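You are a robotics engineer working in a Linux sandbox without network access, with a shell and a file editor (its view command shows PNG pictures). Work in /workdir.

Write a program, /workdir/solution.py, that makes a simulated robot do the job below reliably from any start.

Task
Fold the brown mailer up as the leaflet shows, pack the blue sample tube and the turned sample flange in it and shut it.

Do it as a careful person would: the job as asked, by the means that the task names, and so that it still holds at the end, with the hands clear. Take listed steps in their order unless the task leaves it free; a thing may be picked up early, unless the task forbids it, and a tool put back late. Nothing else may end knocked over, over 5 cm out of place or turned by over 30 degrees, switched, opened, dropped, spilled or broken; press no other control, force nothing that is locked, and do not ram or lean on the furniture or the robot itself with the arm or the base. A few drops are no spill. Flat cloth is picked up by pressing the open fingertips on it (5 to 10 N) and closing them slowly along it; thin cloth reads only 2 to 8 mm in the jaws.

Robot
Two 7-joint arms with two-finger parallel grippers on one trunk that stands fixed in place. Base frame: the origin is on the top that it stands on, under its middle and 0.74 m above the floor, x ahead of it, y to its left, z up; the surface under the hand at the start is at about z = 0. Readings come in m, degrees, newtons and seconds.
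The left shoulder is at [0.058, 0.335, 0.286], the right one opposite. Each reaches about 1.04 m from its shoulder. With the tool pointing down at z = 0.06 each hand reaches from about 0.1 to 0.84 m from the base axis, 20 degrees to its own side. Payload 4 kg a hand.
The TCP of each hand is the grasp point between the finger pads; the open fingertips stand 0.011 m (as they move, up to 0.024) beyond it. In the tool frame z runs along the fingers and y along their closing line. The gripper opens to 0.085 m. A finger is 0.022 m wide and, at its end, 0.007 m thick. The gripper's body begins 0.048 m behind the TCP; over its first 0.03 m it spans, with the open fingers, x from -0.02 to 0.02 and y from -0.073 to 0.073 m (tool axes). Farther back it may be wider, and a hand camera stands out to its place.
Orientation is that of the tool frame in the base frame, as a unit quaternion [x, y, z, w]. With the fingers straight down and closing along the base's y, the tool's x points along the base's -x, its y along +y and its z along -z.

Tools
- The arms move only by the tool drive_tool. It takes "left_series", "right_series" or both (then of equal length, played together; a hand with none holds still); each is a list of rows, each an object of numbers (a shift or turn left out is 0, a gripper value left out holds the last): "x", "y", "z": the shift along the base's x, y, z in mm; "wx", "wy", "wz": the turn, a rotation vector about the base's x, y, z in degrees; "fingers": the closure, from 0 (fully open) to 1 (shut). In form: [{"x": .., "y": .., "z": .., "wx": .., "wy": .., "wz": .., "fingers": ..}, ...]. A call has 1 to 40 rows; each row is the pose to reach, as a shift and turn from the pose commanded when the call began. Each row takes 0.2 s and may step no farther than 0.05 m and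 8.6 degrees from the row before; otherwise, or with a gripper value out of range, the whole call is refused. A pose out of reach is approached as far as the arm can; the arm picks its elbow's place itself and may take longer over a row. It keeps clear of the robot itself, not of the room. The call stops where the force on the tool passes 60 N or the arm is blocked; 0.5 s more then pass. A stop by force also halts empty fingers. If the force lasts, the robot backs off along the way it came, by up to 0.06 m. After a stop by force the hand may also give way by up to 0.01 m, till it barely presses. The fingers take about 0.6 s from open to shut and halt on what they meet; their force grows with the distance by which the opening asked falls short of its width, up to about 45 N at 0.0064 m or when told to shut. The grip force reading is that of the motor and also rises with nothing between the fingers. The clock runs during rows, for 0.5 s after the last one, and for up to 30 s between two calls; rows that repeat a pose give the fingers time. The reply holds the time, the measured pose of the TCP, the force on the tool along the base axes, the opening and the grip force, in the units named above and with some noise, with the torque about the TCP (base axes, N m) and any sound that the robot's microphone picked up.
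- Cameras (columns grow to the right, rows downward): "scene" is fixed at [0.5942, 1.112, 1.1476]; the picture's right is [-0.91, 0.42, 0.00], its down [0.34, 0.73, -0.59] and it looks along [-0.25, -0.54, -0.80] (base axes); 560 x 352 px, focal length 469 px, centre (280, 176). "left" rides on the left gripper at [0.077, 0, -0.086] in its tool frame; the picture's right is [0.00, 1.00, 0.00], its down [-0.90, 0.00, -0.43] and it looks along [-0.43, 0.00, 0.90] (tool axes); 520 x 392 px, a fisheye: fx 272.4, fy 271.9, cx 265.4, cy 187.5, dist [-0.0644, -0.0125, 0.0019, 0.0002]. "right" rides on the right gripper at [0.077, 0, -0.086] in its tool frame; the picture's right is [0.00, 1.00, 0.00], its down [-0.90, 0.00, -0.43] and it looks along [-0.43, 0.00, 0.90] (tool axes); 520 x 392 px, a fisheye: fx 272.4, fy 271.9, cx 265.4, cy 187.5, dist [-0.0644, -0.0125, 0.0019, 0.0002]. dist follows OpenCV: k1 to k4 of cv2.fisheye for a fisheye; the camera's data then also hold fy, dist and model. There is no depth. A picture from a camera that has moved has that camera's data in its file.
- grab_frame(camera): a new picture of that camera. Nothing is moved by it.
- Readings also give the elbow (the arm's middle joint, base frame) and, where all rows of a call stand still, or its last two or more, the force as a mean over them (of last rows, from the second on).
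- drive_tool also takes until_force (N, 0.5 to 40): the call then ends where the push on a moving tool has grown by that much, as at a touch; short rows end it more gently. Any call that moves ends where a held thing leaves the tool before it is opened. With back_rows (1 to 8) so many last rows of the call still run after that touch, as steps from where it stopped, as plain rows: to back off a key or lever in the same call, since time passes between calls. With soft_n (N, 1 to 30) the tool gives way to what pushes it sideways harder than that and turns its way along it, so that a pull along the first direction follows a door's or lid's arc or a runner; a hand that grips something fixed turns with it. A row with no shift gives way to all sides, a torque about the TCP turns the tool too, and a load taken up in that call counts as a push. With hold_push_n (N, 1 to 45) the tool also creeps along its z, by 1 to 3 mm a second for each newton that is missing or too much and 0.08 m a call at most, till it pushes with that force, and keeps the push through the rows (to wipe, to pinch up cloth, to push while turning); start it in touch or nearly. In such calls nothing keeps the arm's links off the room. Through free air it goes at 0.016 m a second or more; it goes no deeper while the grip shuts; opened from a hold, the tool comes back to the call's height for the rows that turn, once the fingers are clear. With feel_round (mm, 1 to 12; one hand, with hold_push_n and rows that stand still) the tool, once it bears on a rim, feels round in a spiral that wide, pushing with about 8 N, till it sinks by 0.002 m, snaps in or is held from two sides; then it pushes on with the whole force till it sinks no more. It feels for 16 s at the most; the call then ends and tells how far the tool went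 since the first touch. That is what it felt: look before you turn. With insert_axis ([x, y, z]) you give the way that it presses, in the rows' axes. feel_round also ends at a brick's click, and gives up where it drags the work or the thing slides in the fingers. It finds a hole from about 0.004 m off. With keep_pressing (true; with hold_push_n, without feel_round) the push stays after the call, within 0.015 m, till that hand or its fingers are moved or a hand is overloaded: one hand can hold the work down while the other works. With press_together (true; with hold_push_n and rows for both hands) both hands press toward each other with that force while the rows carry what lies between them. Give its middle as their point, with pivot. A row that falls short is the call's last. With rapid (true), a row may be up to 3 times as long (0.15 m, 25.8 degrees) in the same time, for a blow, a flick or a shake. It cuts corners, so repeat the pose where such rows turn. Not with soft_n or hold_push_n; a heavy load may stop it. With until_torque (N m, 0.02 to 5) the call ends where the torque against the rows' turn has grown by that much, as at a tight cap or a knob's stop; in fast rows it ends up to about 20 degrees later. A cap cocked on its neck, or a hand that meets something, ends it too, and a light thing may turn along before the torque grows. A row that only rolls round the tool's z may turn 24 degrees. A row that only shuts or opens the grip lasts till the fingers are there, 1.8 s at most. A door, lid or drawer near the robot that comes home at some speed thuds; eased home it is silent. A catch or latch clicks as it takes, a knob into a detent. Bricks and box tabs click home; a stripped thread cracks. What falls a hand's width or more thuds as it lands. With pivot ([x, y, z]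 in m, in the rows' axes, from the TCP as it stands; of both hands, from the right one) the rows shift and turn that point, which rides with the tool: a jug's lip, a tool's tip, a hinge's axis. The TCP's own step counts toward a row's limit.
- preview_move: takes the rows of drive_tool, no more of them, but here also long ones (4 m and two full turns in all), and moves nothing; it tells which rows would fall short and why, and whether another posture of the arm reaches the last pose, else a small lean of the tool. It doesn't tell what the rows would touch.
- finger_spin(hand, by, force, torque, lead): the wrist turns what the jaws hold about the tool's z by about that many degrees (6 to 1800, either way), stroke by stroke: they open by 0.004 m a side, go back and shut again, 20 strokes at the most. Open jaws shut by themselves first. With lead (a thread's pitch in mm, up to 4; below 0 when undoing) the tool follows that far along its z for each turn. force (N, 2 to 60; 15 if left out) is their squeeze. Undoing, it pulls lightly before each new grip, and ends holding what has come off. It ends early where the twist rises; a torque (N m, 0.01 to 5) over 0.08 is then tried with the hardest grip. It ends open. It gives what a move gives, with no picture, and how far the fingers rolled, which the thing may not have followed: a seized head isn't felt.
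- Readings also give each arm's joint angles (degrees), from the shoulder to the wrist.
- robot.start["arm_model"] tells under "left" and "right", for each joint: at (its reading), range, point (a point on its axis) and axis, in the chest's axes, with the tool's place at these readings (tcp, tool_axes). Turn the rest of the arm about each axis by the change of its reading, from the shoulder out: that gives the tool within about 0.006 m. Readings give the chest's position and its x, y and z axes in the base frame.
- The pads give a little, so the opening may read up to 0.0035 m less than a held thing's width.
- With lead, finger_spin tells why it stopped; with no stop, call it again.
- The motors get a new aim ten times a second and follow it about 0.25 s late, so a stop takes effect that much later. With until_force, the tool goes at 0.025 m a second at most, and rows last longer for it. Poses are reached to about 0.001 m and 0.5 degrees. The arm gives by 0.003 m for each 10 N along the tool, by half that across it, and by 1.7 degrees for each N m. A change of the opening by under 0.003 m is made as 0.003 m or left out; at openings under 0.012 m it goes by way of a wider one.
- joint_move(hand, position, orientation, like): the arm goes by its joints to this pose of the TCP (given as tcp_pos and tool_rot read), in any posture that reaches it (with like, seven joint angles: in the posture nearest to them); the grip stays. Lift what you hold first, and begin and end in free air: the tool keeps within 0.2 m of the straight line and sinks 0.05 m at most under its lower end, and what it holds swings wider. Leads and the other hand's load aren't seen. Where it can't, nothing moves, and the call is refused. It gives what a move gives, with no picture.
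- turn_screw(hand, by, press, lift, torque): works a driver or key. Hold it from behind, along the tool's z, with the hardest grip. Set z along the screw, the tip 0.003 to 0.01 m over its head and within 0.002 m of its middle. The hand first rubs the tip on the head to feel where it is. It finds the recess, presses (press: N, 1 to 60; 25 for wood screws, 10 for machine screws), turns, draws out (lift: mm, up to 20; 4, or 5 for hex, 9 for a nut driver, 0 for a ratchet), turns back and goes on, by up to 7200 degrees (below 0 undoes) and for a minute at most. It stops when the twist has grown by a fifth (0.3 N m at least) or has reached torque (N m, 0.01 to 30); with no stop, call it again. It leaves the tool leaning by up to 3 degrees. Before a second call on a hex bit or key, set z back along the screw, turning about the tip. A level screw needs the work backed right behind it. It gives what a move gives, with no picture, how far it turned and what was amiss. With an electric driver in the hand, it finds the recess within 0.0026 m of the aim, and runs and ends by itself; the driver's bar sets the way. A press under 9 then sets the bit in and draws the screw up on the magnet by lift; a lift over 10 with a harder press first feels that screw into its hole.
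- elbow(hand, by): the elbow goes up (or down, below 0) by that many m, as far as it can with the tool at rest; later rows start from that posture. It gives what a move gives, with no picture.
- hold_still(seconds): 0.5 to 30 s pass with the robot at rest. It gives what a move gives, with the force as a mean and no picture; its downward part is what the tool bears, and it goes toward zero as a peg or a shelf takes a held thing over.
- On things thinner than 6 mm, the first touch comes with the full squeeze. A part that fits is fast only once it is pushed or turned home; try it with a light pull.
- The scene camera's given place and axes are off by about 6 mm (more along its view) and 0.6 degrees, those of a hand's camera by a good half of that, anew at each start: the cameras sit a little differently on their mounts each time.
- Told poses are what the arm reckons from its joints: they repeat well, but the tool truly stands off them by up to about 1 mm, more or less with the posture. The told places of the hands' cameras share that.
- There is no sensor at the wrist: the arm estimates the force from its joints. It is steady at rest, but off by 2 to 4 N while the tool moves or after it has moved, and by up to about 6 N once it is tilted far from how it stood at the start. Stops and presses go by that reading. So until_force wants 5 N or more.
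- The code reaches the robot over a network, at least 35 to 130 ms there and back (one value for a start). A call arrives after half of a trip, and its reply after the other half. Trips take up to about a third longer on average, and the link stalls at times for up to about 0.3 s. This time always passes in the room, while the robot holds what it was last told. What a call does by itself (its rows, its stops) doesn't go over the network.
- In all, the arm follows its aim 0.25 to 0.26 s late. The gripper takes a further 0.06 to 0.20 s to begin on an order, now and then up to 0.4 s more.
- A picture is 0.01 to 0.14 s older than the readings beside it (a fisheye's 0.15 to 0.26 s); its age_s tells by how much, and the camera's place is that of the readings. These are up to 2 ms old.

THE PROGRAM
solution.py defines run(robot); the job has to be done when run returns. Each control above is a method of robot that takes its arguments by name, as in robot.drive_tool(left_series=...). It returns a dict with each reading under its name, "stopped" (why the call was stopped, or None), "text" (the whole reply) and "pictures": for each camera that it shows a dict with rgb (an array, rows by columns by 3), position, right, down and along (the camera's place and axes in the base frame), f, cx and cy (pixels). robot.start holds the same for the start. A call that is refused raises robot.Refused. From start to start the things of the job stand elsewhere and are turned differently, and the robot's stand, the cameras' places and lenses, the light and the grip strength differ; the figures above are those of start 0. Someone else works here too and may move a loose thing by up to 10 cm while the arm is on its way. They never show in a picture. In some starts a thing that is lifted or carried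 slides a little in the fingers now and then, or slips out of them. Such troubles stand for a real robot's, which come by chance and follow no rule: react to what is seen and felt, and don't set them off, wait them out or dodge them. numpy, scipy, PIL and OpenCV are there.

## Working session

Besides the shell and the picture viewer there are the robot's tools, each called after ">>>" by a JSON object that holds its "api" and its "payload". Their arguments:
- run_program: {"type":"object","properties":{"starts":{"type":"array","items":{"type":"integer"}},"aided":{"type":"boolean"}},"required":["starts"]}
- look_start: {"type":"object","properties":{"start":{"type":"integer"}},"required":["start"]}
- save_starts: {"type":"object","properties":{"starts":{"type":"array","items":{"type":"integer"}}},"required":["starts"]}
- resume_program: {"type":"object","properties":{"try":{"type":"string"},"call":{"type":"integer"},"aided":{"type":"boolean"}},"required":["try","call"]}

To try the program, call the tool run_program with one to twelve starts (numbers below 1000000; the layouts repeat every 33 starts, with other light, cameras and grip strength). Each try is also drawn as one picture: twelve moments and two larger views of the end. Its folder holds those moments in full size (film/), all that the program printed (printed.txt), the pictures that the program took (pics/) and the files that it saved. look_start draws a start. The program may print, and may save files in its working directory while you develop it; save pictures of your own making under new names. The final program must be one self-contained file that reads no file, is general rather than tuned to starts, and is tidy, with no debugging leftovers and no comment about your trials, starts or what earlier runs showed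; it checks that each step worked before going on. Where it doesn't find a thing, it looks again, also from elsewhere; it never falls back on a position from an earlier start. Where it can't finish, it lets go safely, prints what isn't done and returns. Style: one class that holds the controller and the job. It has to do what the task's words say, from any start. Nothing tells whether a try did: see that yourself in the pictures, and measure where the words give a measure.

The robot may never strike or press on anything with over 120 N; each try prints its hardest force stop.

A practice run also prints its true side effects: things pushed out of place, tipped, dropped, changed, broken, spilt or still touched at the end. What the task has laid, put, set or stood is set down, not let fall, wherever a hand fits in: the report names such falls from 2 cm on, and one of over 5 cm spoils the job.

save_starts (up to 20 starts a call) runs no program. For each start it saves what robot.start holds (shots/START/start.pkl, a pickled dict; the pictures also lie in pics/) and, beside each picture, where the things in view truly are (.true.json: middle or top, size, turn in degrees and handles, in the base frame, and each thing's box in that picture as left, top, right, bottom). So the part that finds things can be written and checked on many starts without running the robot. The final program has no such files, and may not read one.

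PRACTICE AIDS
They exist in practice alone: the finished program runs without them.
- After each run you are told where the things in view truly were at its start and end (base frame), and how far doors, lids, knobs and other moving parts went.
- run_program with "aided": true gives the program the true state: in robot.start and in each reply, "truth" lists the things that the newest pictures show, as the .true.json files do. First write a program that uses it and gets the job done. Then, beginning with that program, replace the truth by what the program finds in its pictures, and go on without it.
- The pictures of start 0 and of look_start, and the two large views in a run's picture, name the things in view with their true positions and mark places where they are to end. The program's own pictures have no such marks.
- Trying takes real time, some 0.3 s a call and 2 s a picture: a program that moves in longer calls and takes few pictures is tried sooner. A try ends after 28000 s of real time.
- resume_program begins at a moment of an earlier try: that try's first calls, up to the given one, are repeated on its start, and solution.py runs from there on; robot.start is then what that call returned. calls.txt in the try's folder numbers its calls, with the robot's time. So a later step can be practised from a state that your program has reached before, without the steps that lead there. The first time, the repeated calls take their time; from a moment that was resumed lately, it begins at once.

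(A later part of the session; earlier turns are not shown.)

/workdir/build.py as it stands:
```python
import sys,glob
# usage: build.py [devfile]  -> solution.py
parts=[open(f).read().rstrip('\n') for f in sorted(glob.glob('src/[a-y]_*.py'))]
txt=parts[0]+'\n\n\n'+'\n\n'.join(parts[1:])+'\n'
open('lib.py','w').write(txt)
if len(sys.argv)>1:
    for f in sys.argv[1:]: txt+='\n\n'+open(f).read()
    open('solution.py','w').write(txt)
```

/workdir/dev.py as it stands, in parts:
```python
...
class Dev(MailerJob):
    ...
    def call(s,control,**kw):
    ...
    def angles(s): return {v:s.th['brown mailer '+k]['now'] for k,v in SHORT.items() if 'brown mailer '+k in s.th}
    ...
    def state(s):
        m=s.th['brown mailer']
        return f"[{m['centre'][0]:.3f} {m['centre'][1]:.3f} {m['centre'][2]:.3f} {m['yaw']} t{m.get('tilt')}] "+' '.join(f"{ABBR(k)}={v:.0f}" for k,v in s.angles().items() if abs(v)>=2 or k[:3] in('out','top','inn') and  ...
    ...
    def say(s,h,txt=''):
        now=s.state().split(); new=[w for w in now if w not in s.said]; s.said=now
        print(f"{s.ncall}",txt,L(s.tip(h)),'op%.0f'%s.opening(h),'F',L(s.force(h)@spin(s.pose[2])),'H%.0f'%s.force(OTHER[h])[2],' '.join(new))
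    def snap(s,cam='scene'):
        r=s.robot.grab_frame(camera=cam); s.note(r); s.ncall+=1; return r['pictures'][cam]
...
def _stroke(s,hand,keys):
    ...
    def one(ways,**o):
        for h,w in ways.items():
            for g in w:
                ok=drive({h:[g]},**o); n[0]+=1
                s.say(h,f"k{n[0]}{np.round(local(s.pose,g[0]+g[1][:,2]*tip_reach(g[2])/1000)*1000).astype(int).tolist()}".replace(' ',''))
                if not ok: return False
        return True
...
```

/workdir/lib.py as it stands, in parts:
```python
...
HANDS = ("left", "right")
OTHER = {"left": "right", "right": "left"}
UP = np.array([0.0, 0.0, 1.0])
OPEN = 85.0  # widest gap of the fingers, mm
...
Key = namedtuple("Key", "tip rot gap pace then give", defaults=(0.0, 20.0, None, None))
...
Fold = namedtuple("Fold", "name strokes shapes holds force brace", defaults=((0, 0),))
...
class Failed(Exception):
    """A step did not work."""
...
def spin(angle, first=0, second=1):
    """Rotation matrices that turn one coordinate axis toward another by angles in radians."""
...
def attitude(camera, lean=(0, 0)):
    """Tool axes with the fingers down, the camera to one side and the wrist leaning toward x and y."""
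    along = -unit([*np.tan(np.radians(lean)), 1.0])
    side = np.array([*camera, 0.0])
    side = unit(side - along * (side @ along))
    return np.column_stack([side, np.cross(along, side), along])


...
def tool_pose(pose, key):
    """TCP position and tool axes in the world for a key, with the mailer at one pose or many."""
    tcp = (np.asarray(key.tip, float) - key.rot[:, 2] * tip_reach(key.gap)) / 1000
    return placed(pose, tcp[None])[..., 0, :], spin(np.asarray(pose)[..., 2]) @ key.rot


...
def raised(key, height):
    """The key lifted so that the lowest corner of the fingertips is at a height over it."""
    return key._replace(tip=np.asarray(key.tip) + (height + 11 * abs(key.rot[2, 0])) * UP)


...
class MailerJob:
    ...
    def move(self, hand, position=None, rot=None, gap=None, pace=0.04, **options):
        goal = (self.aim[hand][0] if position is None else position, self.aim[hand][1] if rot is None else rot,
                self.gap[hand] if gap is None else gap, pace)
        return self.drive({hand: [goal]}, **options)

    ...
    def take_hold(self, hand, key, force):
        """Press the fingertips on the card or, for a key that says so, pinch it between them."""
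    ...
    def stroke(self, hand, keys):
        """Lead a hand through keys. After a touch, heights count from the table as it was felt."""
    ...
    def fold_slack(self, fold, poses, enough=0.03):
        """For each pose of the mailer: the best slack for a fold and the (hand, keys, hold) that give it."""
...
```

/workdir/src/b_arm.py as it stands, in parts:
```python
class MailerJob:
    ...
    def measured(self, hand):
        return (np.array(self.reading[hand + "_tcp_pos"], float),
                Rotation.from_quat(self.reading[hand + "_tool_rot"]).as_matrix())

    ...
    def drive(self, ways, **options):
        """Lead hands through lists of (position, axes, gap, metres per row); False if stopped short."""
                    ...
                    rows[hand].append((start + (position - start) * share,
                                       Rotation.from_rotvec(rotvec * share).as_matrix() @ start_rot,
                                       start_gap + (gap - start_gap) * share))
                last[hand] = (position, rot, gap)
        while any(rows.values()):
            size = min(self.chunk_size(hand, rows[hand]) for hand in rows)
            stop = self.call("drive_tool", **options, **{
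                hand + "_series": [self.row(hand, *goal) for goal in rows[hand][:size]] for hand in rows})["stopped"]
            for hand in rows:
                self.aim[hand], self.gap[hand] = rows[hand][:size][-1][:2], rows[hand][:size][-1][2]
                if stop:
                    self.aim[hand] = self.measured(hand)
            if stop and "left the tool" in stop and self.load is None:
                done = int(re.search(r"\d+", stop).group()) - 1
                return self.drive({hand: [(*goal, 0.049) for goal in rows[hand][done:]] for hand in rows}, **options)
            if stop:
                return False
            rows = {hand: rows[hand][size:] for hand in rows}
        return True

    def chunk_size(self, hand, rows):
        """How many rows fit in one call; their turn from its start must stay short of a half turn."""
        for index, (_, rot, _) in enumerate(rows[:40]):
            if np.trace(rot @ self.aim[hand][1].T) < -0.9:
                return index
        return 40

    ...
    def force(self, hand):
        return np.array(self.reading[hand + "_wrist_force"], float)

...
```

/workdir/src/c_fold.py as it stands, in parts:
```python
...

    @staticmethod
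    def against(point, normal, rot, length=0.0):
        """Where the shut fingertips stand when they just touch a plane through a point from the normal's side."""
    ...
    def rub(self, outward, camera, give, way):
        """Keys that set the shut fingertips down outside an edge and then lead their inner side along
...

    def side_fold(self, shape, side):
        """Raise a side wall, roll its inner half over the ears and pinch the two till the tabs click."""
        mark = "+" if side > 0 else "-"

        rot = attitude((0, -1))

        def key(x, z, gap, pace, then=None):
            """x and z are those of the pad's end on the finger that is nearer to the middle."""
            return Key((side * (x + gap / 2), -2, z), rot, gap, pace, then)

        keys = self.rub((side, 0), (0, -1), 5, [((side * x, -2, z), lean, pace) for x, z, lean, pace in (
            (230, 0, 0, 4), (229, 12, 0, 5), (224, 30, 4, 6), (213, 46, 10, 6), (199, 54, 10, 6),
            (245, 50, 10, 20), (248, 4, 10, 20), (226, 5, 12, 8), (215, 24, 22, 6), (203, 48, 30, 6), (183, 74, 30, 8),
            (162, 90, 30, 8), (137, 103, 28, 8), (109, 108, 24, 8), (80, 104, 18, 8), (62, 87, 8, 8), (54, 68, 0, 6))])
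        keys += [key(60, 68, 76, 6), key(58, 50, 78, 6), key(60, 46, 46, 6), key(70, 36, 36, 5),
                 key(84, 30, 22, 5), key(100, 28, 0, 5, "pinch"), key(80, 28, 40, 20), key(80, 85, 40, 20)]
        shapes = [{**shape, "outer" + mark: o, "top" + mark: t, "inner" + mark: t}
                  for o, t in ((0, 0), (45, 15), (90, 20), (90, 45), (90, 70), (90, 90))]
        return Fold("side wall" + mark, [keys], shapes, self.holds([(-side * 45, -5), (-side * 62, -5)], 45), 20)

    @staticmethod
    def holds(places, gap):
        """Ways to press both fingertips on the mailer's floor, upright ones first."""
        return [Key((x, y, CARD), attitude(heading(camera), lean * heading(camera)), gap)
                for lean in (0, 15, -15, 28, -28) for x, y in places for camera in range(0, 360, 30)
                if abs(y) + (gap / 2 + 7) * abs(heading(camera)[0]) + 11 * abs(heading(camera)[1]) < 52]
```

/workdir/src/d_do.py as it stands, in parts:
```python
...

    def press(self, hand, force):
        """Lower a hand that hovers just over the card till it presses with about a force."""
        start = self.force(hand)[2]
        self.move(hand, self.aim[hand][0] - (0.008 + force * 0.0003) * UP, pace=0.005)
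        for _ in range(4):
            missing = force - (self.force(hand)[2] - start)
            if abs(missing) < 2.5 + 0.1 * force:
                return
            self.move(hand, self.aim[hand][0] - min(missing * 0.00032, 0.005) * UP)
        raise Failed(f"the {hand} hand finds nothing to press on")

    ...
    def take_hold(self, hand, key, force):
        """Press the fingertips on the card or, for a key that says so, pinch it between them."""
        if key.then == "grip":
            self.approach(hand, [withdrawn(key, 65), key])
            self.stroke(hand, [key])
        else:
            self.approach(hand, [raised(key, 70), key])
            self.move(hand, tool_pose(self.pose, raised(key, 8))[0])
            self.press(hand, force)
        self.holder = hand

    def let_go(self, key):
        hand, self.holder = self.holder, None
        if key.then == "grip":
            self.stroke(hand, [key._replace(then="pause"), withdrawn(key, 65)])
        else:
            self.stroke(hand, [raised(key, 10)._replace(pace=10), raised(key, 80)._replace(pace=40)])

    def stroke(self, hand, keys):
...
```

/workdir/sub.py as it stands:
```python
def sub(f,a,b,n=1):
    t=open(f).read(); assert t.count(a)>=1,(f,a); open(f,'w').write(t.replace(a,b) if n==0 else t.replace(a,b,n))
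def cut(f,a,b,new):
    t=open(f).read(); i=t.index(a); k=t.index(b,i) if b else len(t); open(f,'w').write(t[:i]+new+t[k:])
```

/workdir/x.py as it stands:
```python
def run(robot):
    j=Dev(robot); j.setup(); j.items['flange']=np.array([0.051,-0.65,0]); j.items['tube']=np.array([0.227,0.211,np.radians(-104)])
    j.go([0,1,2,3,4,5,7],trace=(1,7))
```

View /workdir/runs/030_start20/film.png

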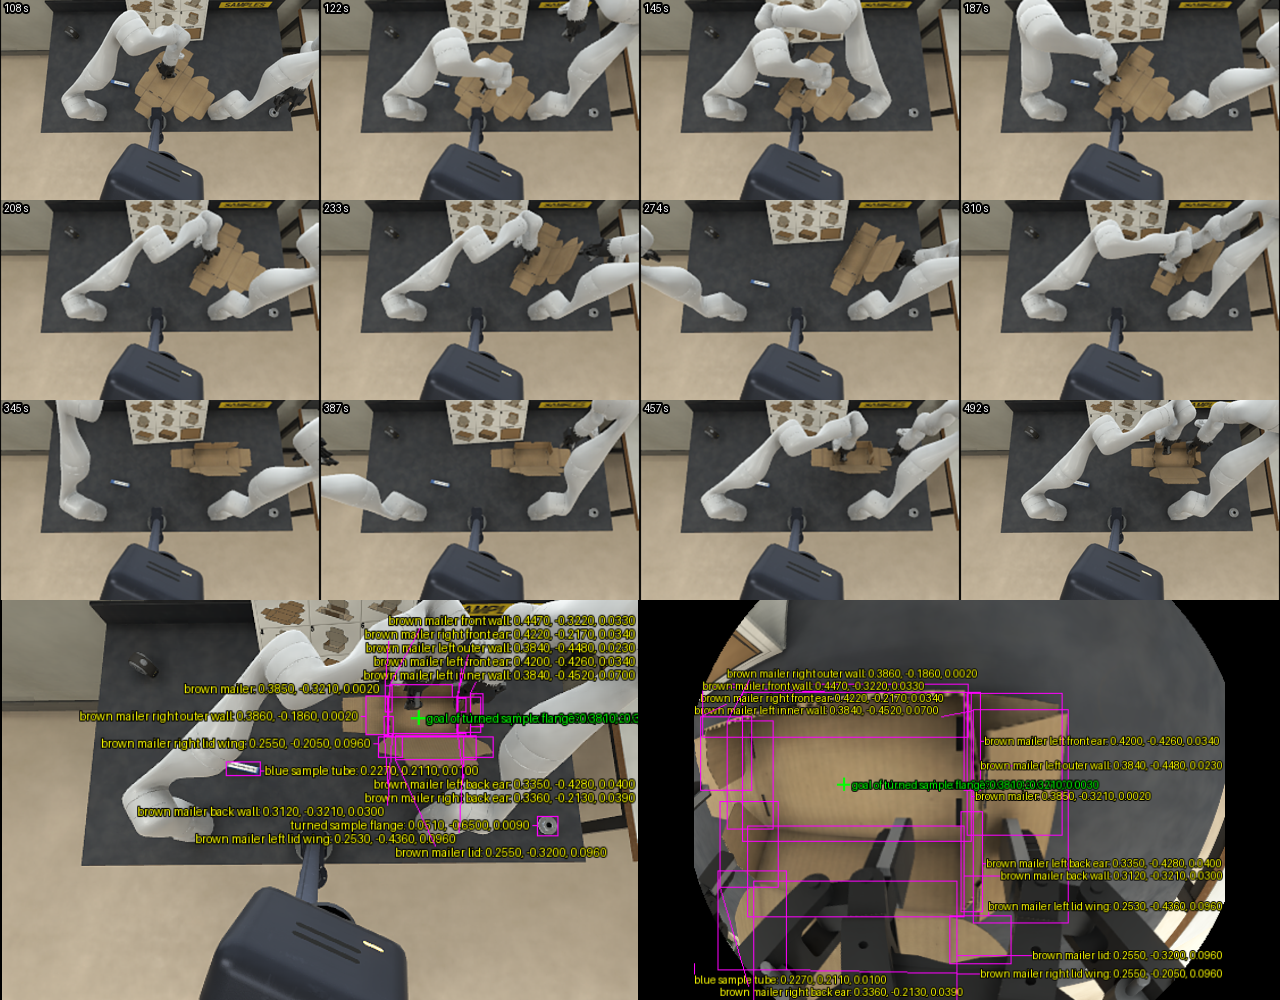

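```bash
cd /workdir && python - <<'E'
from sub import *
cut('src/c_fold.py','    def side_fold','    @staticmethod\n    def holds','''    def side_fold(self, shape, side):
        """Raise a side wall, roll its inner half over the ears and pinch the two till the tabs click."""
        mark = "+" if side > 0 else "-"

        def key(inner, outer, pace, then=None):
            """The key that puts the ends of the two pads at two places (x, z)."""
            (x, z), (across, rise) = np.add(inner, outer) / 2, np.subtract(outer, inner)
            lean = np.degrees(np.arctan2(-rise, across))
            return Key((side * x, -2, z), attitude((0, -1), (side * lean, 0)), np.hypot(across, rise), pace, then)

        keys = self.rub((side, 0), (0, -1), 5, [((side * x, -2, z), lean, pace) for x, z, lean, pace in (
            (230, 0, 0, 4), (229, 12, 0, 5), (224, 30, 4, 6), (213, 46, 10, 6), (199, 54, 10, 6),
            (245, 50, 10, 20), (248, 4, 10, 20), (226, 5, 12, 8), (215, 24, 22, 6), (203, 48, 28, 6), (183, 74, 28, 8),
            (162, 90, 28, 8))])
        keys += [key((143, 100), (174, 84), 8), key((115, 105), (165, 81), 8), key((87, 101), (137, 77), 8),
                 key((68, 86), (118, 62), 6), key((60, 68), (109, 46), 5), key((63, 52), (108, 40), 4),
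                 key((72, 40), (108, 35), 4), key((83, 32), (107, 31), 4), key((92, 29), (106, 29), 4),
                 key((100, 28), (100, 28), 4, "pinch"), key((80, 28), (120, 28), 20), key((80, 85), (120, 85), 20)]
        shapes = [{**shape, "outer" + mark: o, "top" + mark: t, "inner" + mark: t}
                  for o, t in ((0, 0), (45, 15), (90, 20), (90, 45), (90, 70), (90, 90))]
        return Fold("side wall" + mark, [keys], shapes, self.holds([(-side * 45, -5), (-side * 62, -5)], 45), 20)

''')
open('x.py','w').write('''def run(robot):
    j=Dev(robot); j.setup(); j.items['flange']=np.array([0.051,-0.65,0]); j.items['tube']=np.array([0.227,0.211,np.radians(-104)])
    ap=j.approach
    def approach(h,*a,**k):
        ap(h,*a,**k); j.snap(h)
    j.approach=approach
    j.go([7],trace=(7,))
''')
E
python build.py dev.py x.py; grep -h hold_still runs/0*/calls.txt | awk '{$1="";print}' | cut -c1-80 | sort | uniq -c | sort -rn | head; sed -n 168,176p runs/030_start20/calls.txt | cut -c1-150
```

```text
      8  163.4 s hold_still
      4  263.8 s hold_still
      3  501.3 s hold_still
      3  458.3 s hold_still
      3  412.2 s hold_still
      3  330.1 s hold_still
      2  8.6 s hold_still
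      2  6.3 s hold_still
      2  4.3 s hold_still
      2  2.0 s hold_still
168 428.7 s elbow
169 433.5 s drive_tool
170 438.6 s hold_still
171 441.4 s drive_tool
172 442.8 s drive_tool
173 445.8 s drive_tool
174 446.8 s drive_tool
175 448.0 s drive_tool
176 448.8 s drive_tool
```

>>> {"api": "resume_program", "payload": {"try": "030_start20", "call": 172, "aided": true}}

```text
start 20: the program ran to its end; ended at 489 s after 36 calls; force stops 0; side effects: mailer left inner is still touched; picture: runs/031_start20/film.png
truly, at the start (base frame, m): brown mailer middle [0.242, -0.069, 0.002], turned -166.0 degrees; blue sample tube middle [0.227, 0.211, 0.01], turned -104.0 degrees; brown mailer inside top [0.243, -0.073, 0.003], turned -166.0 degrees; turned sample flange middle [0.01, -0.205, 0.009], turned 124.0 degrees; brown mailer left front ear middle [0.342, 0.048, 0.002], turned to -0.0 degrees (shut 90.0, open 0.0); leaflet middle [0.579, -0.062, 0.133], turned -87.0 degrees; brown mailer left inner wall middle [0.439, -0.019, 0.002], turned to 0.0 degrees (shut 90.0, open 0.0); brown mailer left wall top middle [0.406, -0.027, 0.002], turned to 0.0 degrees (shut 90.0, open 0.0); brown mailer left outer wall middle [0.372, -0.036, 0.002], turned to -0.0 degrees (shut 90.0, open 0.0); brown mailer left lid wing middle [0.398, -0.215, 0.002], turned to 0.0 degrees (shut 90.0, open 0.0); brown mailer lid middle [0.286, -0.243, 0.002], turned to -0.0 degrees (shut 90.0, open 0.0); brown mailer tuck flap middle [0.307, -0.326, 0.002], turned to -0.0 degrees (shut 90.0, open 0.0); brown mailer front wall middle [0.219, 0.018, 0.002], turned to 0.0 degrees (shut 90.0, open 0.0); brown mailer left back ear middle [0.386, -0.125, 0.002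], turned to 0.0 degrees (shut 90.0, open 0.0); brown mailer back wall middle [0.264, -0.157, 0.002], turned to -0.0 degrees (shut 90.0, open 0.0); brown mailer right lid wing middle [0.174, -0.272, 0.002], turned to 0.0 degrees (shut 90.0, open 0.0)
truly, at the end (base frame, m): brown mailer middle [0.385, -0.323, 0.002], turned 90.0 degrees; blue sample tube middle [0.227, 0.211, 0.01], turned -104.0 degrees; brown mailer inside top [0.381, -0.323, 0.003], turned 90.0 degrees; turned sample flange middle [0.051, -0.65, 0.009], turned 79.0 degrees; brown mailer left inner wall middle [0.384, -0.424, 0.074], turned to 71.9 degrees (shut 90.0, open 0.0); brown mailer left wall top middle [0.384, -0.454, 0.062], turned to 27.2 degrees (shut 90.0, open 0.0); brown mailer left outer wall middle [0.384, -0.44, 0.03], turned to 63.7 degrees (shut 90.0, open 0.0); brown mailer left front ear middle [0.424, -0.427, 0.036], turned to 82.2 degrees (shut 90.0, open 0.0); brown mailer left back ear middle [0.341, -0.427, 0.038], turned to 79.7 degrees (shut 90.0, open 0.0); brown mailer right front ear middle [0.426, -0.218, 0.036], turned to 78.8 degrees (shut 90.0, open 0.0); brown mailer right back ear middle [0.342, -0.214, 0.038], turned to 71.3 degrees (shut 90.0, open 0.0); brown mailer front wall middle [0.45, -0.323, 0.032], turned to 78.4 degrees (shut 90.0, open 0.0); brown mailer left lid wing middle [0.269, -0.437, 0.106], turned to 0.1 degrees (shut 90.0, open 0.0); brown mailer back wall middle [0.317, -0.322, 0.032], turned to 72.9 degrees (shut 90.0, open 0.0); brown mailer lid middle [0.27, -0.322, 0.105], turned to -23.6 degrees (shut 90.0, open 0.0); brown mailer right lid wing middle [0.27, -0.207, 0.106], turned to 0.1 degrees (shut 90.0, open 0.0)
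truly, parts that move: brown mailer left front ear turns from 90 (shut) to 0 (open) degrees: -0 at the start, -29.7 to 136.8 on the way, 82.2 at the end; brown mailer left inner wall turns from 90 (shut) to 0 (open) degrees: 0 at the start, 0 to 108.4 on the way, 71.9 at the end; brown mailer left wall top turns from 90 (shut) to 0 (open) degrees: 0 at the start, 0 to 49.5 on the way, 27.2 at the end; brown mailer left outer wall turns from 90 (shut) to 0 (open) degrees: -0 at the start, -0 to 93.4 on the way, 63.7 at the end; brown mailer left lid wing turns from 90 (shut) to 0 (open) degrees: 0 at the start, 0 to 0.2 on the way, 0.1 at the end; brown mailer lid turns from 90 (shut) to 0 (open) degrees: -0 at the start, -49.6 to 17.2 on the way, -23.6 at the end; brown mailer tuck flap turns from 90 (shut) to 0 (open) degrees: -0 at the start, -0 to 26.8 on the way, 10.9 at the end; brown mailer front wall turns from 90 (shut) to 0 (open) degrees: 0 at the start, 0 to 147.6 on the way, 78.4 at the end
0 side wall- right slack [0.015] -258,-2,30 hold 45,-5,3 87,-50,0 0,0,-100
9 k1[-258,-2,-2] -258,-2,0 op0 F 0,1,5 H15 [0.385 -0.321 0.002 90.0 t0] f=80 b=77 lid=-24 fe-=78 fe+=79 be-=73 be+=71 o-=0 t-=-0 i-=0 o+=0 t+=0
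10 k2[-238,-2,-1] -240,-2,0 op0 F -5,1,1 H16 
11 k3[-238,-2,-1] -243,-2,0 op0 F -10,1,1 H16 o-=-0 t-=0
12 k4[-237,-2,11] -241,-2,13 op0 F -10,2,-1 H16 o-=0 t-=6 i-=6
13 k5[-232,-2,29] -236,-3,30 op0 F -7,1,2 H16 o-=1 t-=13 i-=13
14 k6[-221,-2,44] -223,-3,46 op0 F -7,1,2 H15 o-=0 t-=22 i-=24
15 k7[-207,-2,52] -210,-3,55 op0 F -8,-1,5 H16 o-=-0 i-=39
16 k8[-253,-2,48] -253,-2,48 op0 F -1,-1,0 H15 o-=0 t-=6 i-=14
17 k9[-256,-2,2] -256,-2,2 op0 F -1,0,0 H15 
18 k10[-234,-2,3] -235,-2,4 op0 F -5,0,0 H16 o-=-0 t-=11 i-=21
19 k11[-222,-2,20] -223,-2,21 op0 F -3,0,-1 H15 o-=6 t-=13 i-=24
20 k12[-210,-2,44] -210,-2,44 op0 F -3,0,-2 H16 o-=13 t-=16 i-=27
21 k13[-190,-2,70] -190,-2,70 op0 F -3,0,-1 H16 o-=26 t-=18 i-=29
22 k14[-169,-2,86] -169,-2,86 op0 F -4,-1,-1 H15 o-=40 i-=30
23 k15[-158,-2,91] -158,-2,92 op35 F -5,-1,1 H15 f=79 b=74 fe-=80 be-=77 o-=55 t-=17 i-=28
24 k16[-140,-2,92] -140,-2,93 op56 F -4,0,1 H16 b=72 fe-=84 be-=82 o-=70
25 k17[-112,-2,88] -112,-2,89 op56 F -4,0,0 H15 fe-=88 be-=88 o-=86
26 k18[-93,-2,73] -93,-2,74 op56 F -4,-1,2 H15 fe-=104 be-=99 o-=93 t-=26 i-=36
27 k19[-84,-2,56] -84,-2,57 op53 F -3,0,2 H15 fe-=106 be-=104 t-=50 i-=38
28 k20[-86,-2,45] -85,-3,47 op47 F -3,0,4 H15 f=78 fe-=103 be-=100 t-=42 i-=69
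29 k21[-90,-2,37] -88,-3,43 op38 F 1,-1,12 H15 fe-=98 be-=96 o-=92 t-=33 i-=93
30 k22[-95,-2,31] -91,-3,42 op34 F 6,3,24 H15 fe-=91 be-=91 o-=90 t-=29 i-=105
31 k23[-99,-2,28] -92,-3,42 op32 F 10,3,29 H15 fe-=89 be-=89 o-=89 t-=28 i-=108
32 k24[-100,-2,27] -93,-3,42 op32 F 12,4,32 H15 
33 k25[-100,-2,27] -93,-3,39 op47 F 11,2,25 H15 b=73 t-=29 i-=107
   !! 486.4 stopped in row 3 (left hand): the held thing left the tool; the commanded pose is now the measured one
35 k26[-100,-2,84] -100,-2,84 op40 F -2,0,0 H2 -0.323 fe-=82 be-=80 o-=64 t-=27 i-=72
35 k27[-100,-2,84] -100,-2,84 op40 F -2,0,0 H2 
36 locate: off [ 0. -5.] 0.0 [0.385 -0.323 0.002 90.0 t0] f=78 b=73 lid=-24 fe-=82 fe+=79 be-=80 be+=71 o-=64 t-=27 i-=72 o+=0 t+=0
```

```bash
cd /workdir && cat > x.py <<'E'
def run(robot):
    j=Dev(robot); j.setup(); j.items['flange']=np.array([0.051,-0.65,0]); j.items['tube']=np.array([0.227,0.211,np.radians(-104)])
    f=j.folds()[0]; j.shape={}
    sl,ch=j.fold_slack(f,j.pose[None]); w,keys,hold=ch[0]
    j.take_hold(OTHER[w],hold,f.force); j.move(j.holder, j.aim[j.holder][0] + spin(j.pose[2]) @ [*f.brace, 0] / 1000)
    j.approach(w,keys); n=[i for i,k in enumerate(keys) if k.then=='dwell'][0]
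    j.stroke(w,keys[1:n]); 
    for dwell in (2,2,5,10,20,30):
        j.stroke(w,[keys[n]._replace(then=None)]); j.say(w,'in')
        j.call('hold_still',seconds=dwell); j.say(w,f'dwell {dwell}')
        j.stroke(w,keys[n+1:n+3]); j.say(w,'out'); j.call('hold_still',seconds=3); j.say(w,'3s'); print(j.angles()['front'])
        j.stroke(w,keys[n-3:n])
    j.stroke(w,keys[n+1:n+3]); j.call('hold_still',seconds=30); print(j.angles()['front'])
E
python build.py dev.py x.py
```

```text
(no output)
```

>>> {"api": "resume_program", "payload": {"try": "019_start20", "call": 30, "aided": true}}

```text
start 20: the program ran to its end; ended at 292 s after 45 calls; force stops 0; side effects: mailer is still touched; picture: runs/032_start20/film.png
truly, at the start (base frame, m): brown mailer middle [0.242, -0.069, 0.002], turned -166.0 degrees; blue sample tube middle [0.227, 0.211, 0.01], turned -104.0 degrees; brown mailer inside top [0.243, -0.073, 0.003], turned -166.0 degrees; turned sample flange middle [0.01, -0.205, 0.009], turned 124.0 degrees; brown mailer left front ear middle [0.342, 0.048, 0.002], turned to -0.0 degrees (shut 90.0, open 0.0); leaflet middle [0.579, -0.062, 0.133], turned -87.0 degrees; brown mailer left inner wall middle [0.439, -0.019, 0.002], turned to 0.0 degrees (shut 90.0, open 0.0); brown mailer left wall top middle [0.406, -0.027, 0.002], turned to 0.0 degrees (shut 90.0, open 0.0); brown mailer left outer wall middle [0.372, -0.036, 0.002], turned to -0.0 degrees (shut 90.0, open 0.0); brown mailer left lid wing middle [0.398, -0.215, 0.002], turned to 0.0 degrees (shut 90.0, open 0.0); brown mailer lid middle [0.286, -0.243, 0.002], turned to -0.0 degrees (shut 90.0, open 0.0); brown mailer tuck flap middle [0.307, -0.326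, 0.002], turned to -0.0 degrees (shut 90.0, open 0.0); brown mailer front wall middle [0.219, 0.018, 0.002], turned to 0.0 degrees (shut 90.0, open 0.0); brown mailer left back ear middle [0.386, -0.125, 0.002], turned to 0.0 degrees (shut 90.0, open 0.0); brown mailer back wall middle [0.264, -0.157, 0.002], turned to -0.0 degrees (shut 90.0, open 0.0); brown mailer right lid wing middle [0.174, -0.272, 0.002], turned to 0.0 degrees (shut 90.0, open 0.0)
truly, at the end (base frame, m): brown mailer middle [0.243, -0.047, 0.002], turned 145.0 degrees; blue sample tube middle [0.227, 0.211, 0.01], turned -104.0 degrees; brown mailer inside top [0.241, -0.05, 0.003], turned 145.0 degrees; turned sample flange middle [0.051, -0.65, 0.009], turned 79.0 degrees; brown mailer front wall middle [0.277, 0.002, 0.033], turned to 89.0 degrees (shut 90.0, open 0.0); brown mailer back wall middle [0.192, -0.122, 0.002], turned to 0.1 degrees (shut 90.0, open 0.0); brown mailer right outer wall middle [0.132, 0.03, 0.002], turned to 0.1 degrees (shut 90.0, open 0.0); brown mailer left front ear middle [0.385, -0.062, 0.032], turned to -18.6 degrees (shut 90.0, open 0.0); brown mailer right back ear middle [0.089, -0.049, 0.002], turned to 0.1 degrees (shut 90.0, open 0.0); brown mailer right front ear middle [0.179, 0.08, 0.032], turned to -18.6 degrees (shut 90.0, open 0.0); brown mailer right wall top middle [0.104, 0.05, 0.002], turned to -0.0 degrees (shut 90.0, open 0.0); brown mailer lid middle [0.142, -0.195, 0.002], turned to -0.1 degrees (shut 90.0, open 0.0); brown mailer left outer wall middle [0.355, -0.124, 0.002], turned to 0.1 degrees (shut 90.0, open 0.0); brown mailer left back ear middle [0.297, -0.192, 0.002], turned to 0.0 degrees (shut 90.0, open 0.0); brown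 mailer right inner wall middle [0.075, 0.069, 0.002], turned to -0.0 degrees (shut 90.0, open 0.0); brown mailer right lid wing middle [0.046, -0.13, 0.002], turned to 0.1 degrees (shut 90.0, open 0.0)
truly, parts that move: brown mailer left front ear turns from 90 (shut) to 0 (open) degrees: -0 at the start, -36.9 to -0 on the way, -18.6 at the end; brown mailer left inner wall turns from 90 (shut) to 0 (open) degrees: 0 at the start, 0 to 0 on the way, 0 at the end; brown mailer left wall top turns from 90 (shut) to 0 (open) degrees: 0 at the start, 0 to 0 on the way, 0 at the end; brown mailer left outer wall turns from 90 (shut) to 0 (open) degrees: -0 at the start, -0 to 0.5 on the way, 0.1 at the end; brown mailer left lid wing turns from 90 (shut) to 0 (open) degrees: 0 at the start, 0 to 0 on the way, 0 at the end; brown mailer lid turns from 90 (shut) to 0 (open) degrees: -0 at the start, -0.2 to -0 on the way, -0.1 at the end; brown mailer tuck flap turns from 90 (shut) to 0 (open) degrees: -0 at the start, -0 to -0 on the way, -0 at the end; brown mailer front wall turns from 90 (shut) to 0 (open) degrees: 0 at the start, 0 to 149 on the way, 89 at the end
14 in -30,-32,28 op0 F 2,-6,16 H38 [0.242 -0.046 0.002 146.0 t0] f=143 fe-=-15 fe+=-15
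15 dwell 2 -30,-30,25 op0 F 2,-4,12 H38 145.0 f=147 fe-=-28 fe+=-28
16 out -31,-100,50 op0 F 1,0,0 H38 f=81 fe-=-10 fe+=-10
17 3s -31,-100,50 op0 F 0,0,0 H38 146.0
80.9
19 in -31,-30,26 op0 F 1,-5,15 H38 f=146 fe-=-23 fe+=-23
20 dwell 2 -31,-29,25 op0 F 1,-4,13 H38 f=147 fe-=-28 fe+=-28
21 out -30,-99,50 op0 F 1,1,0 H38 f=86 fe-=-12 fe+=-12
22 3s -31,-99,50 op0 F 1,2,0 H38 f=85
85.4
24 in -31,-30,26 op0 F 1,-5,12 H38 f=146 fe-=-24 fe+=-24
25 dwell 5 -31,-29,25 op0 F 1,-4,12 H37 145.0 f=147 fe-=-30 fe+=-30
26 out -30,-99,50 op0 F 0,0,-1 H38 f=88 fe-=-14 fe+=-14
27 3s -31,-100,50 op0 F 0,1,0 H38 146.0
87.6
29 in -31,-30,26 op0 F 3,-4,13 H38 f=146 fe-=-25 fe+=-25
30 dwell 10 -31,-29,24 op0 F 3,-3,10 H37 -0.047 145.0 f=149 fe-=-35 fe+=-35
31 out -31,-100,51 op0 F 0,2,-1 H38 f=89 fe-=-17 fe+=-17
32 3s -31,-100,51 op0 F 0,2,-1 H38 
88.7
34 in -31,-29,26 op0 F 1,-3,12 H38 [0.243 f=147 fe-=-28 fe+=-28
35 dwell 20 -32,-28,25 op0 F 0,-2,11 H38 f=148 fe-=-34 fe+=-34
36 out -31,-100,50 op0 F 2,2,-1 H37 f=89 fe-=-17 fe+=-17
37 3s -31,-100,51 op0 F 1,0,0 H37 
88.7
39 in -31,-29,26 op0 F 1,-5,12 H37 f=147 fe-=-28 fe+=-28
40 dwell 30 -31,-28,24 op0 F 1,-4,10 H37 f=149 fe-=-37 fe+=-37
41 out -31,-100,51 op0 F 0,1,0 H37 f=89 fe-=-19 fe+=-19
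42 3s -31,-100,51 op0 F 0,1,0 H37 
89.0
89.0
```

```bash
cd /workdir && python - <<'E'
from sub import *
cut('src/c_fold.py','    def side_fold','    @staticmethod\n    def holds','''    @staticmethod
    def straddle(side, inner, outer, pace=4, then=None):
        """The key that puts the ends of the two pads at two places (x, z) across a side wall."""
        (x, z), (across, rise) = np.add(inner, outer) / 2, np.subtract(outer, inner)
        lean = np.degrees(np.arctan2(-rise, across))
        return Key((side * x, -2, z), attitude((0, -1), (side * lean, 0)), np.hypot(across, rise), pace, then)

    def roll(self, side):
        """Keys that roll an inner wall over the ears and pinch it to the outer wall till its tabs click."""
        return [self.straddle(side, *key) for key in (
            ((60, 68), (109, 46), 5), ((63, 52), (108, 40)), ((72, 40), (108, 35)), ((83, 32), (107, 31)),
            ((92, 29), (106, 29)), ((100, 28), (100, 28), 4, "pinch"), ((80, 28), (120, 28), 20),
            ((80, 85), (120, 85), 20))]

    def side_fold(self, shape, side):
        """Raise a side wall, roll its inner half over the ears and pinch the two till the tabs click."""
        mark = "+" if side > 0 else "-"
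        keys = self.rub((side, 0), (0, -1), 5, [((side * x, -2, z), lean, pace) for x, z, lean, pace in (
            (230, 0, 0, 4), (229, 12, 0, 5), (224, 30, 4, 6), (213, 46, 10, 6), (199, 54, 10, 6),
            (245, 50, 10, 20), (248, 4, 10, 20), (226, 5, 12, 8), (215, 24, 22, 6), (203, 48, 28, 6), (183, 74, 28, 8),
            (162, 90, 28, 8))])
        keys += [self.straddle(side, *key) for key in (
            ((143, 100), (174, 84), 8), ((115, 105), (165, 81), 8), ((87, 101), (137, 77), 8), ((68, 86), (118, 62), 6))]
        shapes = [{**shape, "outer" + mark: o, "top" + mark: t, "inner" + mark: t}
                  for o, t in ((0, 0), (45, 15), (90, 20), (90, 45), (90, 70), (90, 90))]
        return Fold("side wall" + mark, [keys + self.roll(side)], shapes,
                    self.holds([(-side * 45, -5), (-side * 62, -5)], 45), 20)

    def lock_fold(self, shape, side):
        """Roll a creased side wall in while the other hand draws the far ears down to keep the walls upright."""
        mark = "+" if side > 0 else "-"
        keys = [self.straddle(side, *key) for key in (
            ((120, 150), (182, 112), 20), ((115, 100), (177, 60), 15), ((87, 92), (146, 52), 8), ((68, 84), (122, 47), 6))]
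        shapes = [{**shape, "outer" + mark: o, "top" + mark: t, "inner" + mark: i}
                  for o, t, i in ((60, 27, 65), (90, 45, 45), (90, 90, 90))]
        holds = [Key((-side * 102, 0, 62), attitude((camera, 0), (lean, 0)), OPEN, 5, "draw")
                 for lean in (0, -12 * side, 12 * side) for camera in (-side, side)]
        return Fold("inner wall" + mark, [keys + self.roll(side)], shapes, holds, 12)

''')
sub('src/d_do.py','''        else:
            self.approach(hand, [raised(key, 70), key])
''','''        elif key.then == "draw":
            self.approach(hand, [raised(key, 70), key])
            self.stroke(hand, [raised(key, 10)._replace(pace=20), raised(key, -2),
                               raised(key, -6)._replace(gap=56, pace=2)])
        else:
            self.approach(hand, [raised(key, 70), key])
''')
sub('src/d_do.py','''        else:
            self.stroke(hand, [raised(key, 10)''','''        else:
            key = key._replace(gap=self.gap[hand])
            self.stroke(hand, [raised(key, 10)''')
open('x.py','w').write('''def run(robot):
    j=Dev(robot); j.setup(); j.items['flange']=np.array([0.051,-0.65,0]); j.items['tube']=np.array([0.227,0.211,np.radians(-104)])
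    ap=j.approach
    def approach(h,*a,**k):
        print(j.state()); ap(h,*a,**k); j.snap(h); j.say(h)
    j.approach=approach
    F=j.folds(); F[6]=j.lock_fold(F[5].shapes[-1],-1)
    for h in HANDS: j.move(h,j.aim[h][0]+0.06*UP)
    j.go([6],trace=(6,),folds=F)
''')
E
python build.py dev.py x.py; tail -2 runs/031_start20/calls.txt
```

```text
207 487.2 s drive_tool
208 488.8 s drive_tool
```

>>> {"api": "resume_program", "payload": {"try": "031_start20", "call": 208, "aided": true}}

```text
start 20: the program ran to its end; ended at 534 s after 29 calls; force stops 0; side effects: mailer left side is still touched; mailer left inner is still touched; picture: runs/033_start20/film.png
truly, at the start (base frame, m): brown mailer middle [0.242, -0.069, 0.002], turned -166.0 degrees; blue sample tube middle [0.227, 0.211, 0.01], turned -104.0 degrees; brown mailer inside top [0.243, -0.073, 0.003], turned -166.0 degrees; turned sample flange middle [0.01, -0.205, 0.009], turned 124.0 degrees; brown mailer left front ear middle [0.342, 0.048, 0.002], turned to -0.0 degrees (shut 90.0, open 0.0); leaflet middle [0.579, -0.062, 0.133], turned -87.0 degrees; brown mailer left inner wall middle [0.439, -0.019, 0.002], turned to 0.0 degrees (shut 90.0, open 0.0); brown mailer left wall top middle [0.406, -0.027, 0.002], turned to 0.0 degrees (shut 90.0, open 0.0); brown mailer left outer wall middle [0.372, -0.036, 0.002], turned to -0.0 degrees (shut 90.0, open 0.0); brown mailer left lid wing middle [0.398, -0.215, 0.002], turned to 0.0 degrees (shut 90.0, open 0.0); brown mailer lid middle [0.286, -0.243, 0.002], turned to -0.0 degrees (shut 90.0, open 0.0); brown mailer tuck flap middle [0.307, -0.326, 0.002], turned to -0.0 degrees (shut 90.0, open 0.0);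 brown mailer front wall middle [0.219, 0.018, 0.002], turned to 0.0 degrees (shut 90.0, open 0.0); brown mailer left back ear middle [0.386, -0.125, 0.002], turned to 0.0 degrees (shut 90.0, open 0.0); brown mailer back wall middle [0.264, -0.157, 0.002], turned to -0.0 degrees (shut 90.0, open 0.0); brown mailer right lid wing middle [0.174, -0.272, 0.002], turned to 0.0 degrees (shut 90.0, open 0.0)
truly, at the end (base frame, m): brown mailer middle [0.388, -0.337, 0.019], turned 90.0 degrees; blue sample tube middle [0.227, 0.211, 0.01], turned -104.0 degrees; brown mailer inside top [0.384, -0.337, 0.02], turned 90.0 degrees; turned sample flange middle [0.051, -0.65, 0.009], turned 79.0 degrees; brown mailer left wall top middle [0.386, -0.44, 0.099], turned to 31.5 degrees (shut 90.0, open 0.0); brown mailer left inner wall middle [0.386, -0.411, 0.088], turned to 86.5 degrees (shut 90.0, open 0.0); brown mailer left outer wall middle [0.386, -0.441, 0.064], turned to 80.0 degrees (shut 90.0, open 0.0); brown mailer left front ear middle [0.421, -0.433, 0.064], turned to 88.4 degrees (shut 90.0, open 0.0); brown mailer left back ear middle [0.348, -0.433, 0.065], turned to 87.3 degrees (shut 90.0, open 0.0); brown mailer left lid wing middle [0.284, -0.436, 0.142], turned to 0.1 degrees (shut 90.0, open 0.0); brown mailer right lid wing middle [0.286, -0.207, 0.111], turned to 0.1 degrees (shut 90.0, open 0.0); brown mailer front wall middle [0.448, -0.333, 0.051], turned to 87.1 degrees (shut 90.0, open 0.0); brown mailer back wall middle [0.323, -0.333, 0.048], turned to 80.7 degrees (shut 90.0, open 0.0); brown mailer right front ear middle [0.424, -0.226, 0.036], turned to 72.4 degrees (shut 90.0, open 0.0); brown mailer right back ear middle [0.346, -0.219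, 0.035], turned to 57.1 degrees (shut 90.0, open 0.0); brown mailer lid middle [0.285, -0.322, 0.126], turned to -23.6 degrees (shut 90.0, open 0.0)
truly, parts that move: brown mailer left front ear turns from 90 (shut) to 0 (open) degrees: -0 at the start, -0 to 112.3 on the way, 88.4 at the end; brown mailer left inner wall turns from 90 (shut) to 0 (open) degrees: 0 at the start, 0 to 108.4 on the way, 86.5 at the end; brown mailer left wall top turns from 90 (shut) to 0 (open) degrees: 0 at the start, 0 to 49.5 on the way, 31.5 at the end; brown mailer left outer wall turns from 90 (shut) to 0 (open) degrees: -0 at the start, -0 to 93.4 on the way, 80 at the end; brown mailer left lid wing turns from 90 (shut) to 0 (open) degrees: 0 at the start, 0 to 0.2 on the way, 0.1 at the end; brown mailer lid turns from 90 (shut) to 0 (open) degrees: -0 at the start, -23.6 to -0 on the way, -23.6 at the end; brown mailer tuck flap turns from 90 (shut) to 0 (open) degrees: -0 at the start, -0 to -0 on the way, -0 at the end; brown mailer front wall turns from 90 (shut) to 0 (open) degrees: 0 at the start, 0 to 92.3 on the way, 87.1 at the end
 fe-=78 fe+=79 be-=74 be+=71 o-=51 t-=24 i-=61
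4  102,0,132 op85 F 0,1,0 H-1 [0.385 -0.323 0.002 90.0 t0] f=78 b=73 lid=-24 fe-=78 fe+=79 be-=74 be+=71 o-=51 t-=24 i-=61 o+=0 t+=0
[0.385 -0.323 0.002 90.0 t0] f=92 b=89 lid=-24 fe-=78 fe+=80 be-=74 be+=72 o-=51 t-=23 i-=60 o+=0 t+=0 i+=0
9  -151,-2,131 op74 F -1,-1,0 H6 f=92 b=90 fe+=80 be+=72 o-=43 t-=23 i-=60 i+=0
10 k1[-146,-2,80] -145,-2,80 op74 F -2,-1,1 H6 fe-=88 be-=86
11 k2[-117,-2,72] -119,-2,74 op72 F -8,0,5 H6 fe+=79 o-=44 t-=29 i-=61
12 k3[-95,-2,66] -95,-2,67 op68 F -3,-2,1 H6 -0.311 fe-=89 fe+=90 be-=84 o-=68 t-=28 i-=64
13 k4[-84,-2,57] -84,-2,57 op54 F -4,0,3 H6 o-=71 t-=30 i-=78
   !! 517.5 stopped in row 3 (right hand): the held thing left the tool; the commanded pose is now the measured one
   !! 519.0 stopped in row 1 (right hand): the held thing left the tool; the commanded pose is now the measured one
   !! 520.4 stopped in row 1 (right hand): the held thing left the tool; the commanded pose is now the measured one
   !! 521.9 stopped in row 1 (right hand): the held thing left the tool; the commanded pose is now the measured one
18 k5[-86,-2,46] -83,-3,51 op49 F 2,-2,11 H1 [0.386 -0.319 89.0 f=90 fe+=78 be-=104 be+=71 o-=83 t-=21 i-=92
18 k6[-86,-2,46] -83,-3,51 op49 F 2,-2,11 H1 
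18 k7[-86,-2,46] -83,-3,51 op49 F 2,-2,11 H1 
18 k8[-86,-2,46] -83,-3,51 op49 F 2,-2,11 H1 
18 k9[-86,-2,46] -83,-3,51 op49 F 2,-2,11 H1 
19 k10[-90,-2,38] -86,-3,48 op48 F 10,2,24 H1 [0.387 -0.327 fe-=90 fe+=72 be-=117 be+=57 o-=90 t-=8 i-=105
20 k11[-95,-2,32] -89,-4,49 op47 F 10,3,35 H1 -0.331 90.0 f=89 fe-=110 fe+=70 be-=118 be+=54 o-=91 t-=12 i-=102
21 k12[-99,-2,29] -92,-5,49 op47 F 12,3,39 H1 [0.388 -0.334 fe-=112 fe+=69 be-=116 be+=52 t-=13 i-=103
22 k13[-100,-2,28] -93,-5,47 op46 F 13,2,40 H1 fe-=111 be-=115 be+=51 i-=105
23 k14[-100,-2,28] -93,-5,45 op45 F 9,3,41 H0 fe-=110 be-=112 t-=16
   !! 528.8 stopped in row 1 (right hand): the held thing left the tool; the commanded pose is now the measured one
25 k15[-100,-2,47] -100,-2,47 op40 F -1,0,1 H0 [0.386 -0.338 0.003 89.0 t1] fe-=89 be-=89 be+=57 o-=88 t-=34 i-=94 o+=1
26 k16[-100,-2,66] -100,-2,66 op40 F -2,-1,-1 H0 [0.387 0.012 t5] fe+=72 be-=88 o-=84 i-=92 o+=5
27 k17[-100,-2,85] -100,-2,85 op40 F -2,-2,-1 H0 0.018 t9] fe+=73 be-=87 o-=80 t-=32 i-=87 o+=7 t+=1
27 k18[-100,-2,85] -100,-2,85 op40 F -2,-2,-1 H0 
29 locate: off [  3. -14.] 0.0 [0.388 -0.337 0.019 90.0 t8] f=87 b=81 lid=-24 fe-=88 fe+=72 be-=87 be+=57 o-=80 t-=32 i-=86 o+=6 t+=1 i+=0
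```

```bash
cd /workdir && python - <<'E'
from sub import *
cut('src/b_arm.py','''            for hand in rows:
                self.aim[hand], self.gap[hand] = rows''','''    def chunk_size''','''            if stop:
                rows = {hand: rows.get(hand, [(*self.aim[hand], self.gap[hand])] * max(map(len, rows.values())))
                        for hand in {*rows, self.holder} - {None}}
                self.aim = {hand: self.measured(hand) for hand in HANDS}
                if "left the tool" not in stop or self.load is not None:
                    return False
                size = min(int(re.search(r"\\d+", stop).group()), len(rows[next(iter(ways))]) - 1)
                self.gap.update({hand: rows[hand][size][2] for hand in rows})
                return self.drive({hand: [(*goal, 0.049) for goal in rows[hand][size:]] for hand in rows}, **options)
            for hand in rows:
                self.aim[hand], self.gap[hand] = rows[hand][:size][-1][:2], rows[hand][:size][-1][2]
            rows = {hand: rows[hand][size:] for hand in rows}
        return True

''')
cut('src/d_do.py','    def press','    def approach','''    def press(self, hand, force, unloaded):
        """Raise or lower a hand on the card till it presses with about a force over its unloaded reading."""
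        for _ in range(5):
            missing = force - (self.force(hand)[2] - unloaded)
            if abs(missing) < 2.0 + 0.08 * force:
                return
            self.move(hand, self.aim[hand][0] - min(missing * 0.00032, 0.005) * UP)
        raise Failed(f"the {hand} hand finds nothing to press on")

''')
cut('src/d_do.py','''        elif key.then == "draw"''','''        self.holder = hand''','''        else:
            self.approach(hand, [raised(key, 70), key])
            self.bear_on(hand, key, force)
''')
sub('src/d_do.py','''    def let_go''','''    def bear_on(self, hand, key, force):
        """Lower a hand onto the card; on the edges of two ears, it also draws them together."""
        self.move(hand, tool_pose(self.pose, raised(key, 8))[0])
        unloaded = self.force(hand)[2]
        if key.then == "draw":
            self.stroke(hand, [raised(key, -2), raised(key, -9)._replace(gap=58, pace=2)])
        else:
            self.move(hand, self.aim[hand][0] - (0.008 + force * 0.0003) * UP, pace=0.005)
        self.press(hand, force, unloaded)

    def let_go''')
sub('src/e_plan.py','''            self.move(hand, tool_pose(self.pose, raised(key, 8))[0])
            self.press(hand, 14)
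''','''            self.bear_on(hand, key, 14)
''')
sub('src/c_fold.py','''((120, 150), (182, 112), 20), ((115, 100), (177, 60), 15), ((87, 92), (146, 52), 8), ((68, 84), (122, 47), 6))]''',
'''((180, 140), (241, 102), 20), ((175, 88), (236, 50), 20), ((115, 90), (176, 52), 10),
            ((87, 88), (146, 50), 8), ((68, 80), (122, 46), 6))]''')
sub('src/c_fold.py','shapes, holds, 12)','shapes, holds, 25)')
sub('src/c_fold.py','''((80, 28), (120, 28), 20),
            ((80, 85), (120, 85), 20))]''','''((58, 30), (142, 30), 20),
            ((58, 110), (142, 110), 20))]''')
sub('dev.py','''        for h,w in ways.items():
            for g in w:''','''        if len(ways)>1 or n[1]: return drive(ways,**o)
        for h,w in ways.items():
            for g in w:''')
sub('dev.py','n=[0]\n','n=[0,0]\n')
sub('dev.py','ok=drive({h:[g]},**o); n[0]+=1','n[1]=1; ok=drive({h:[g]},**o); n[0]+=1; n[1]=0')
E
python build.py dev.py x.py
```

```text
(no output)
```

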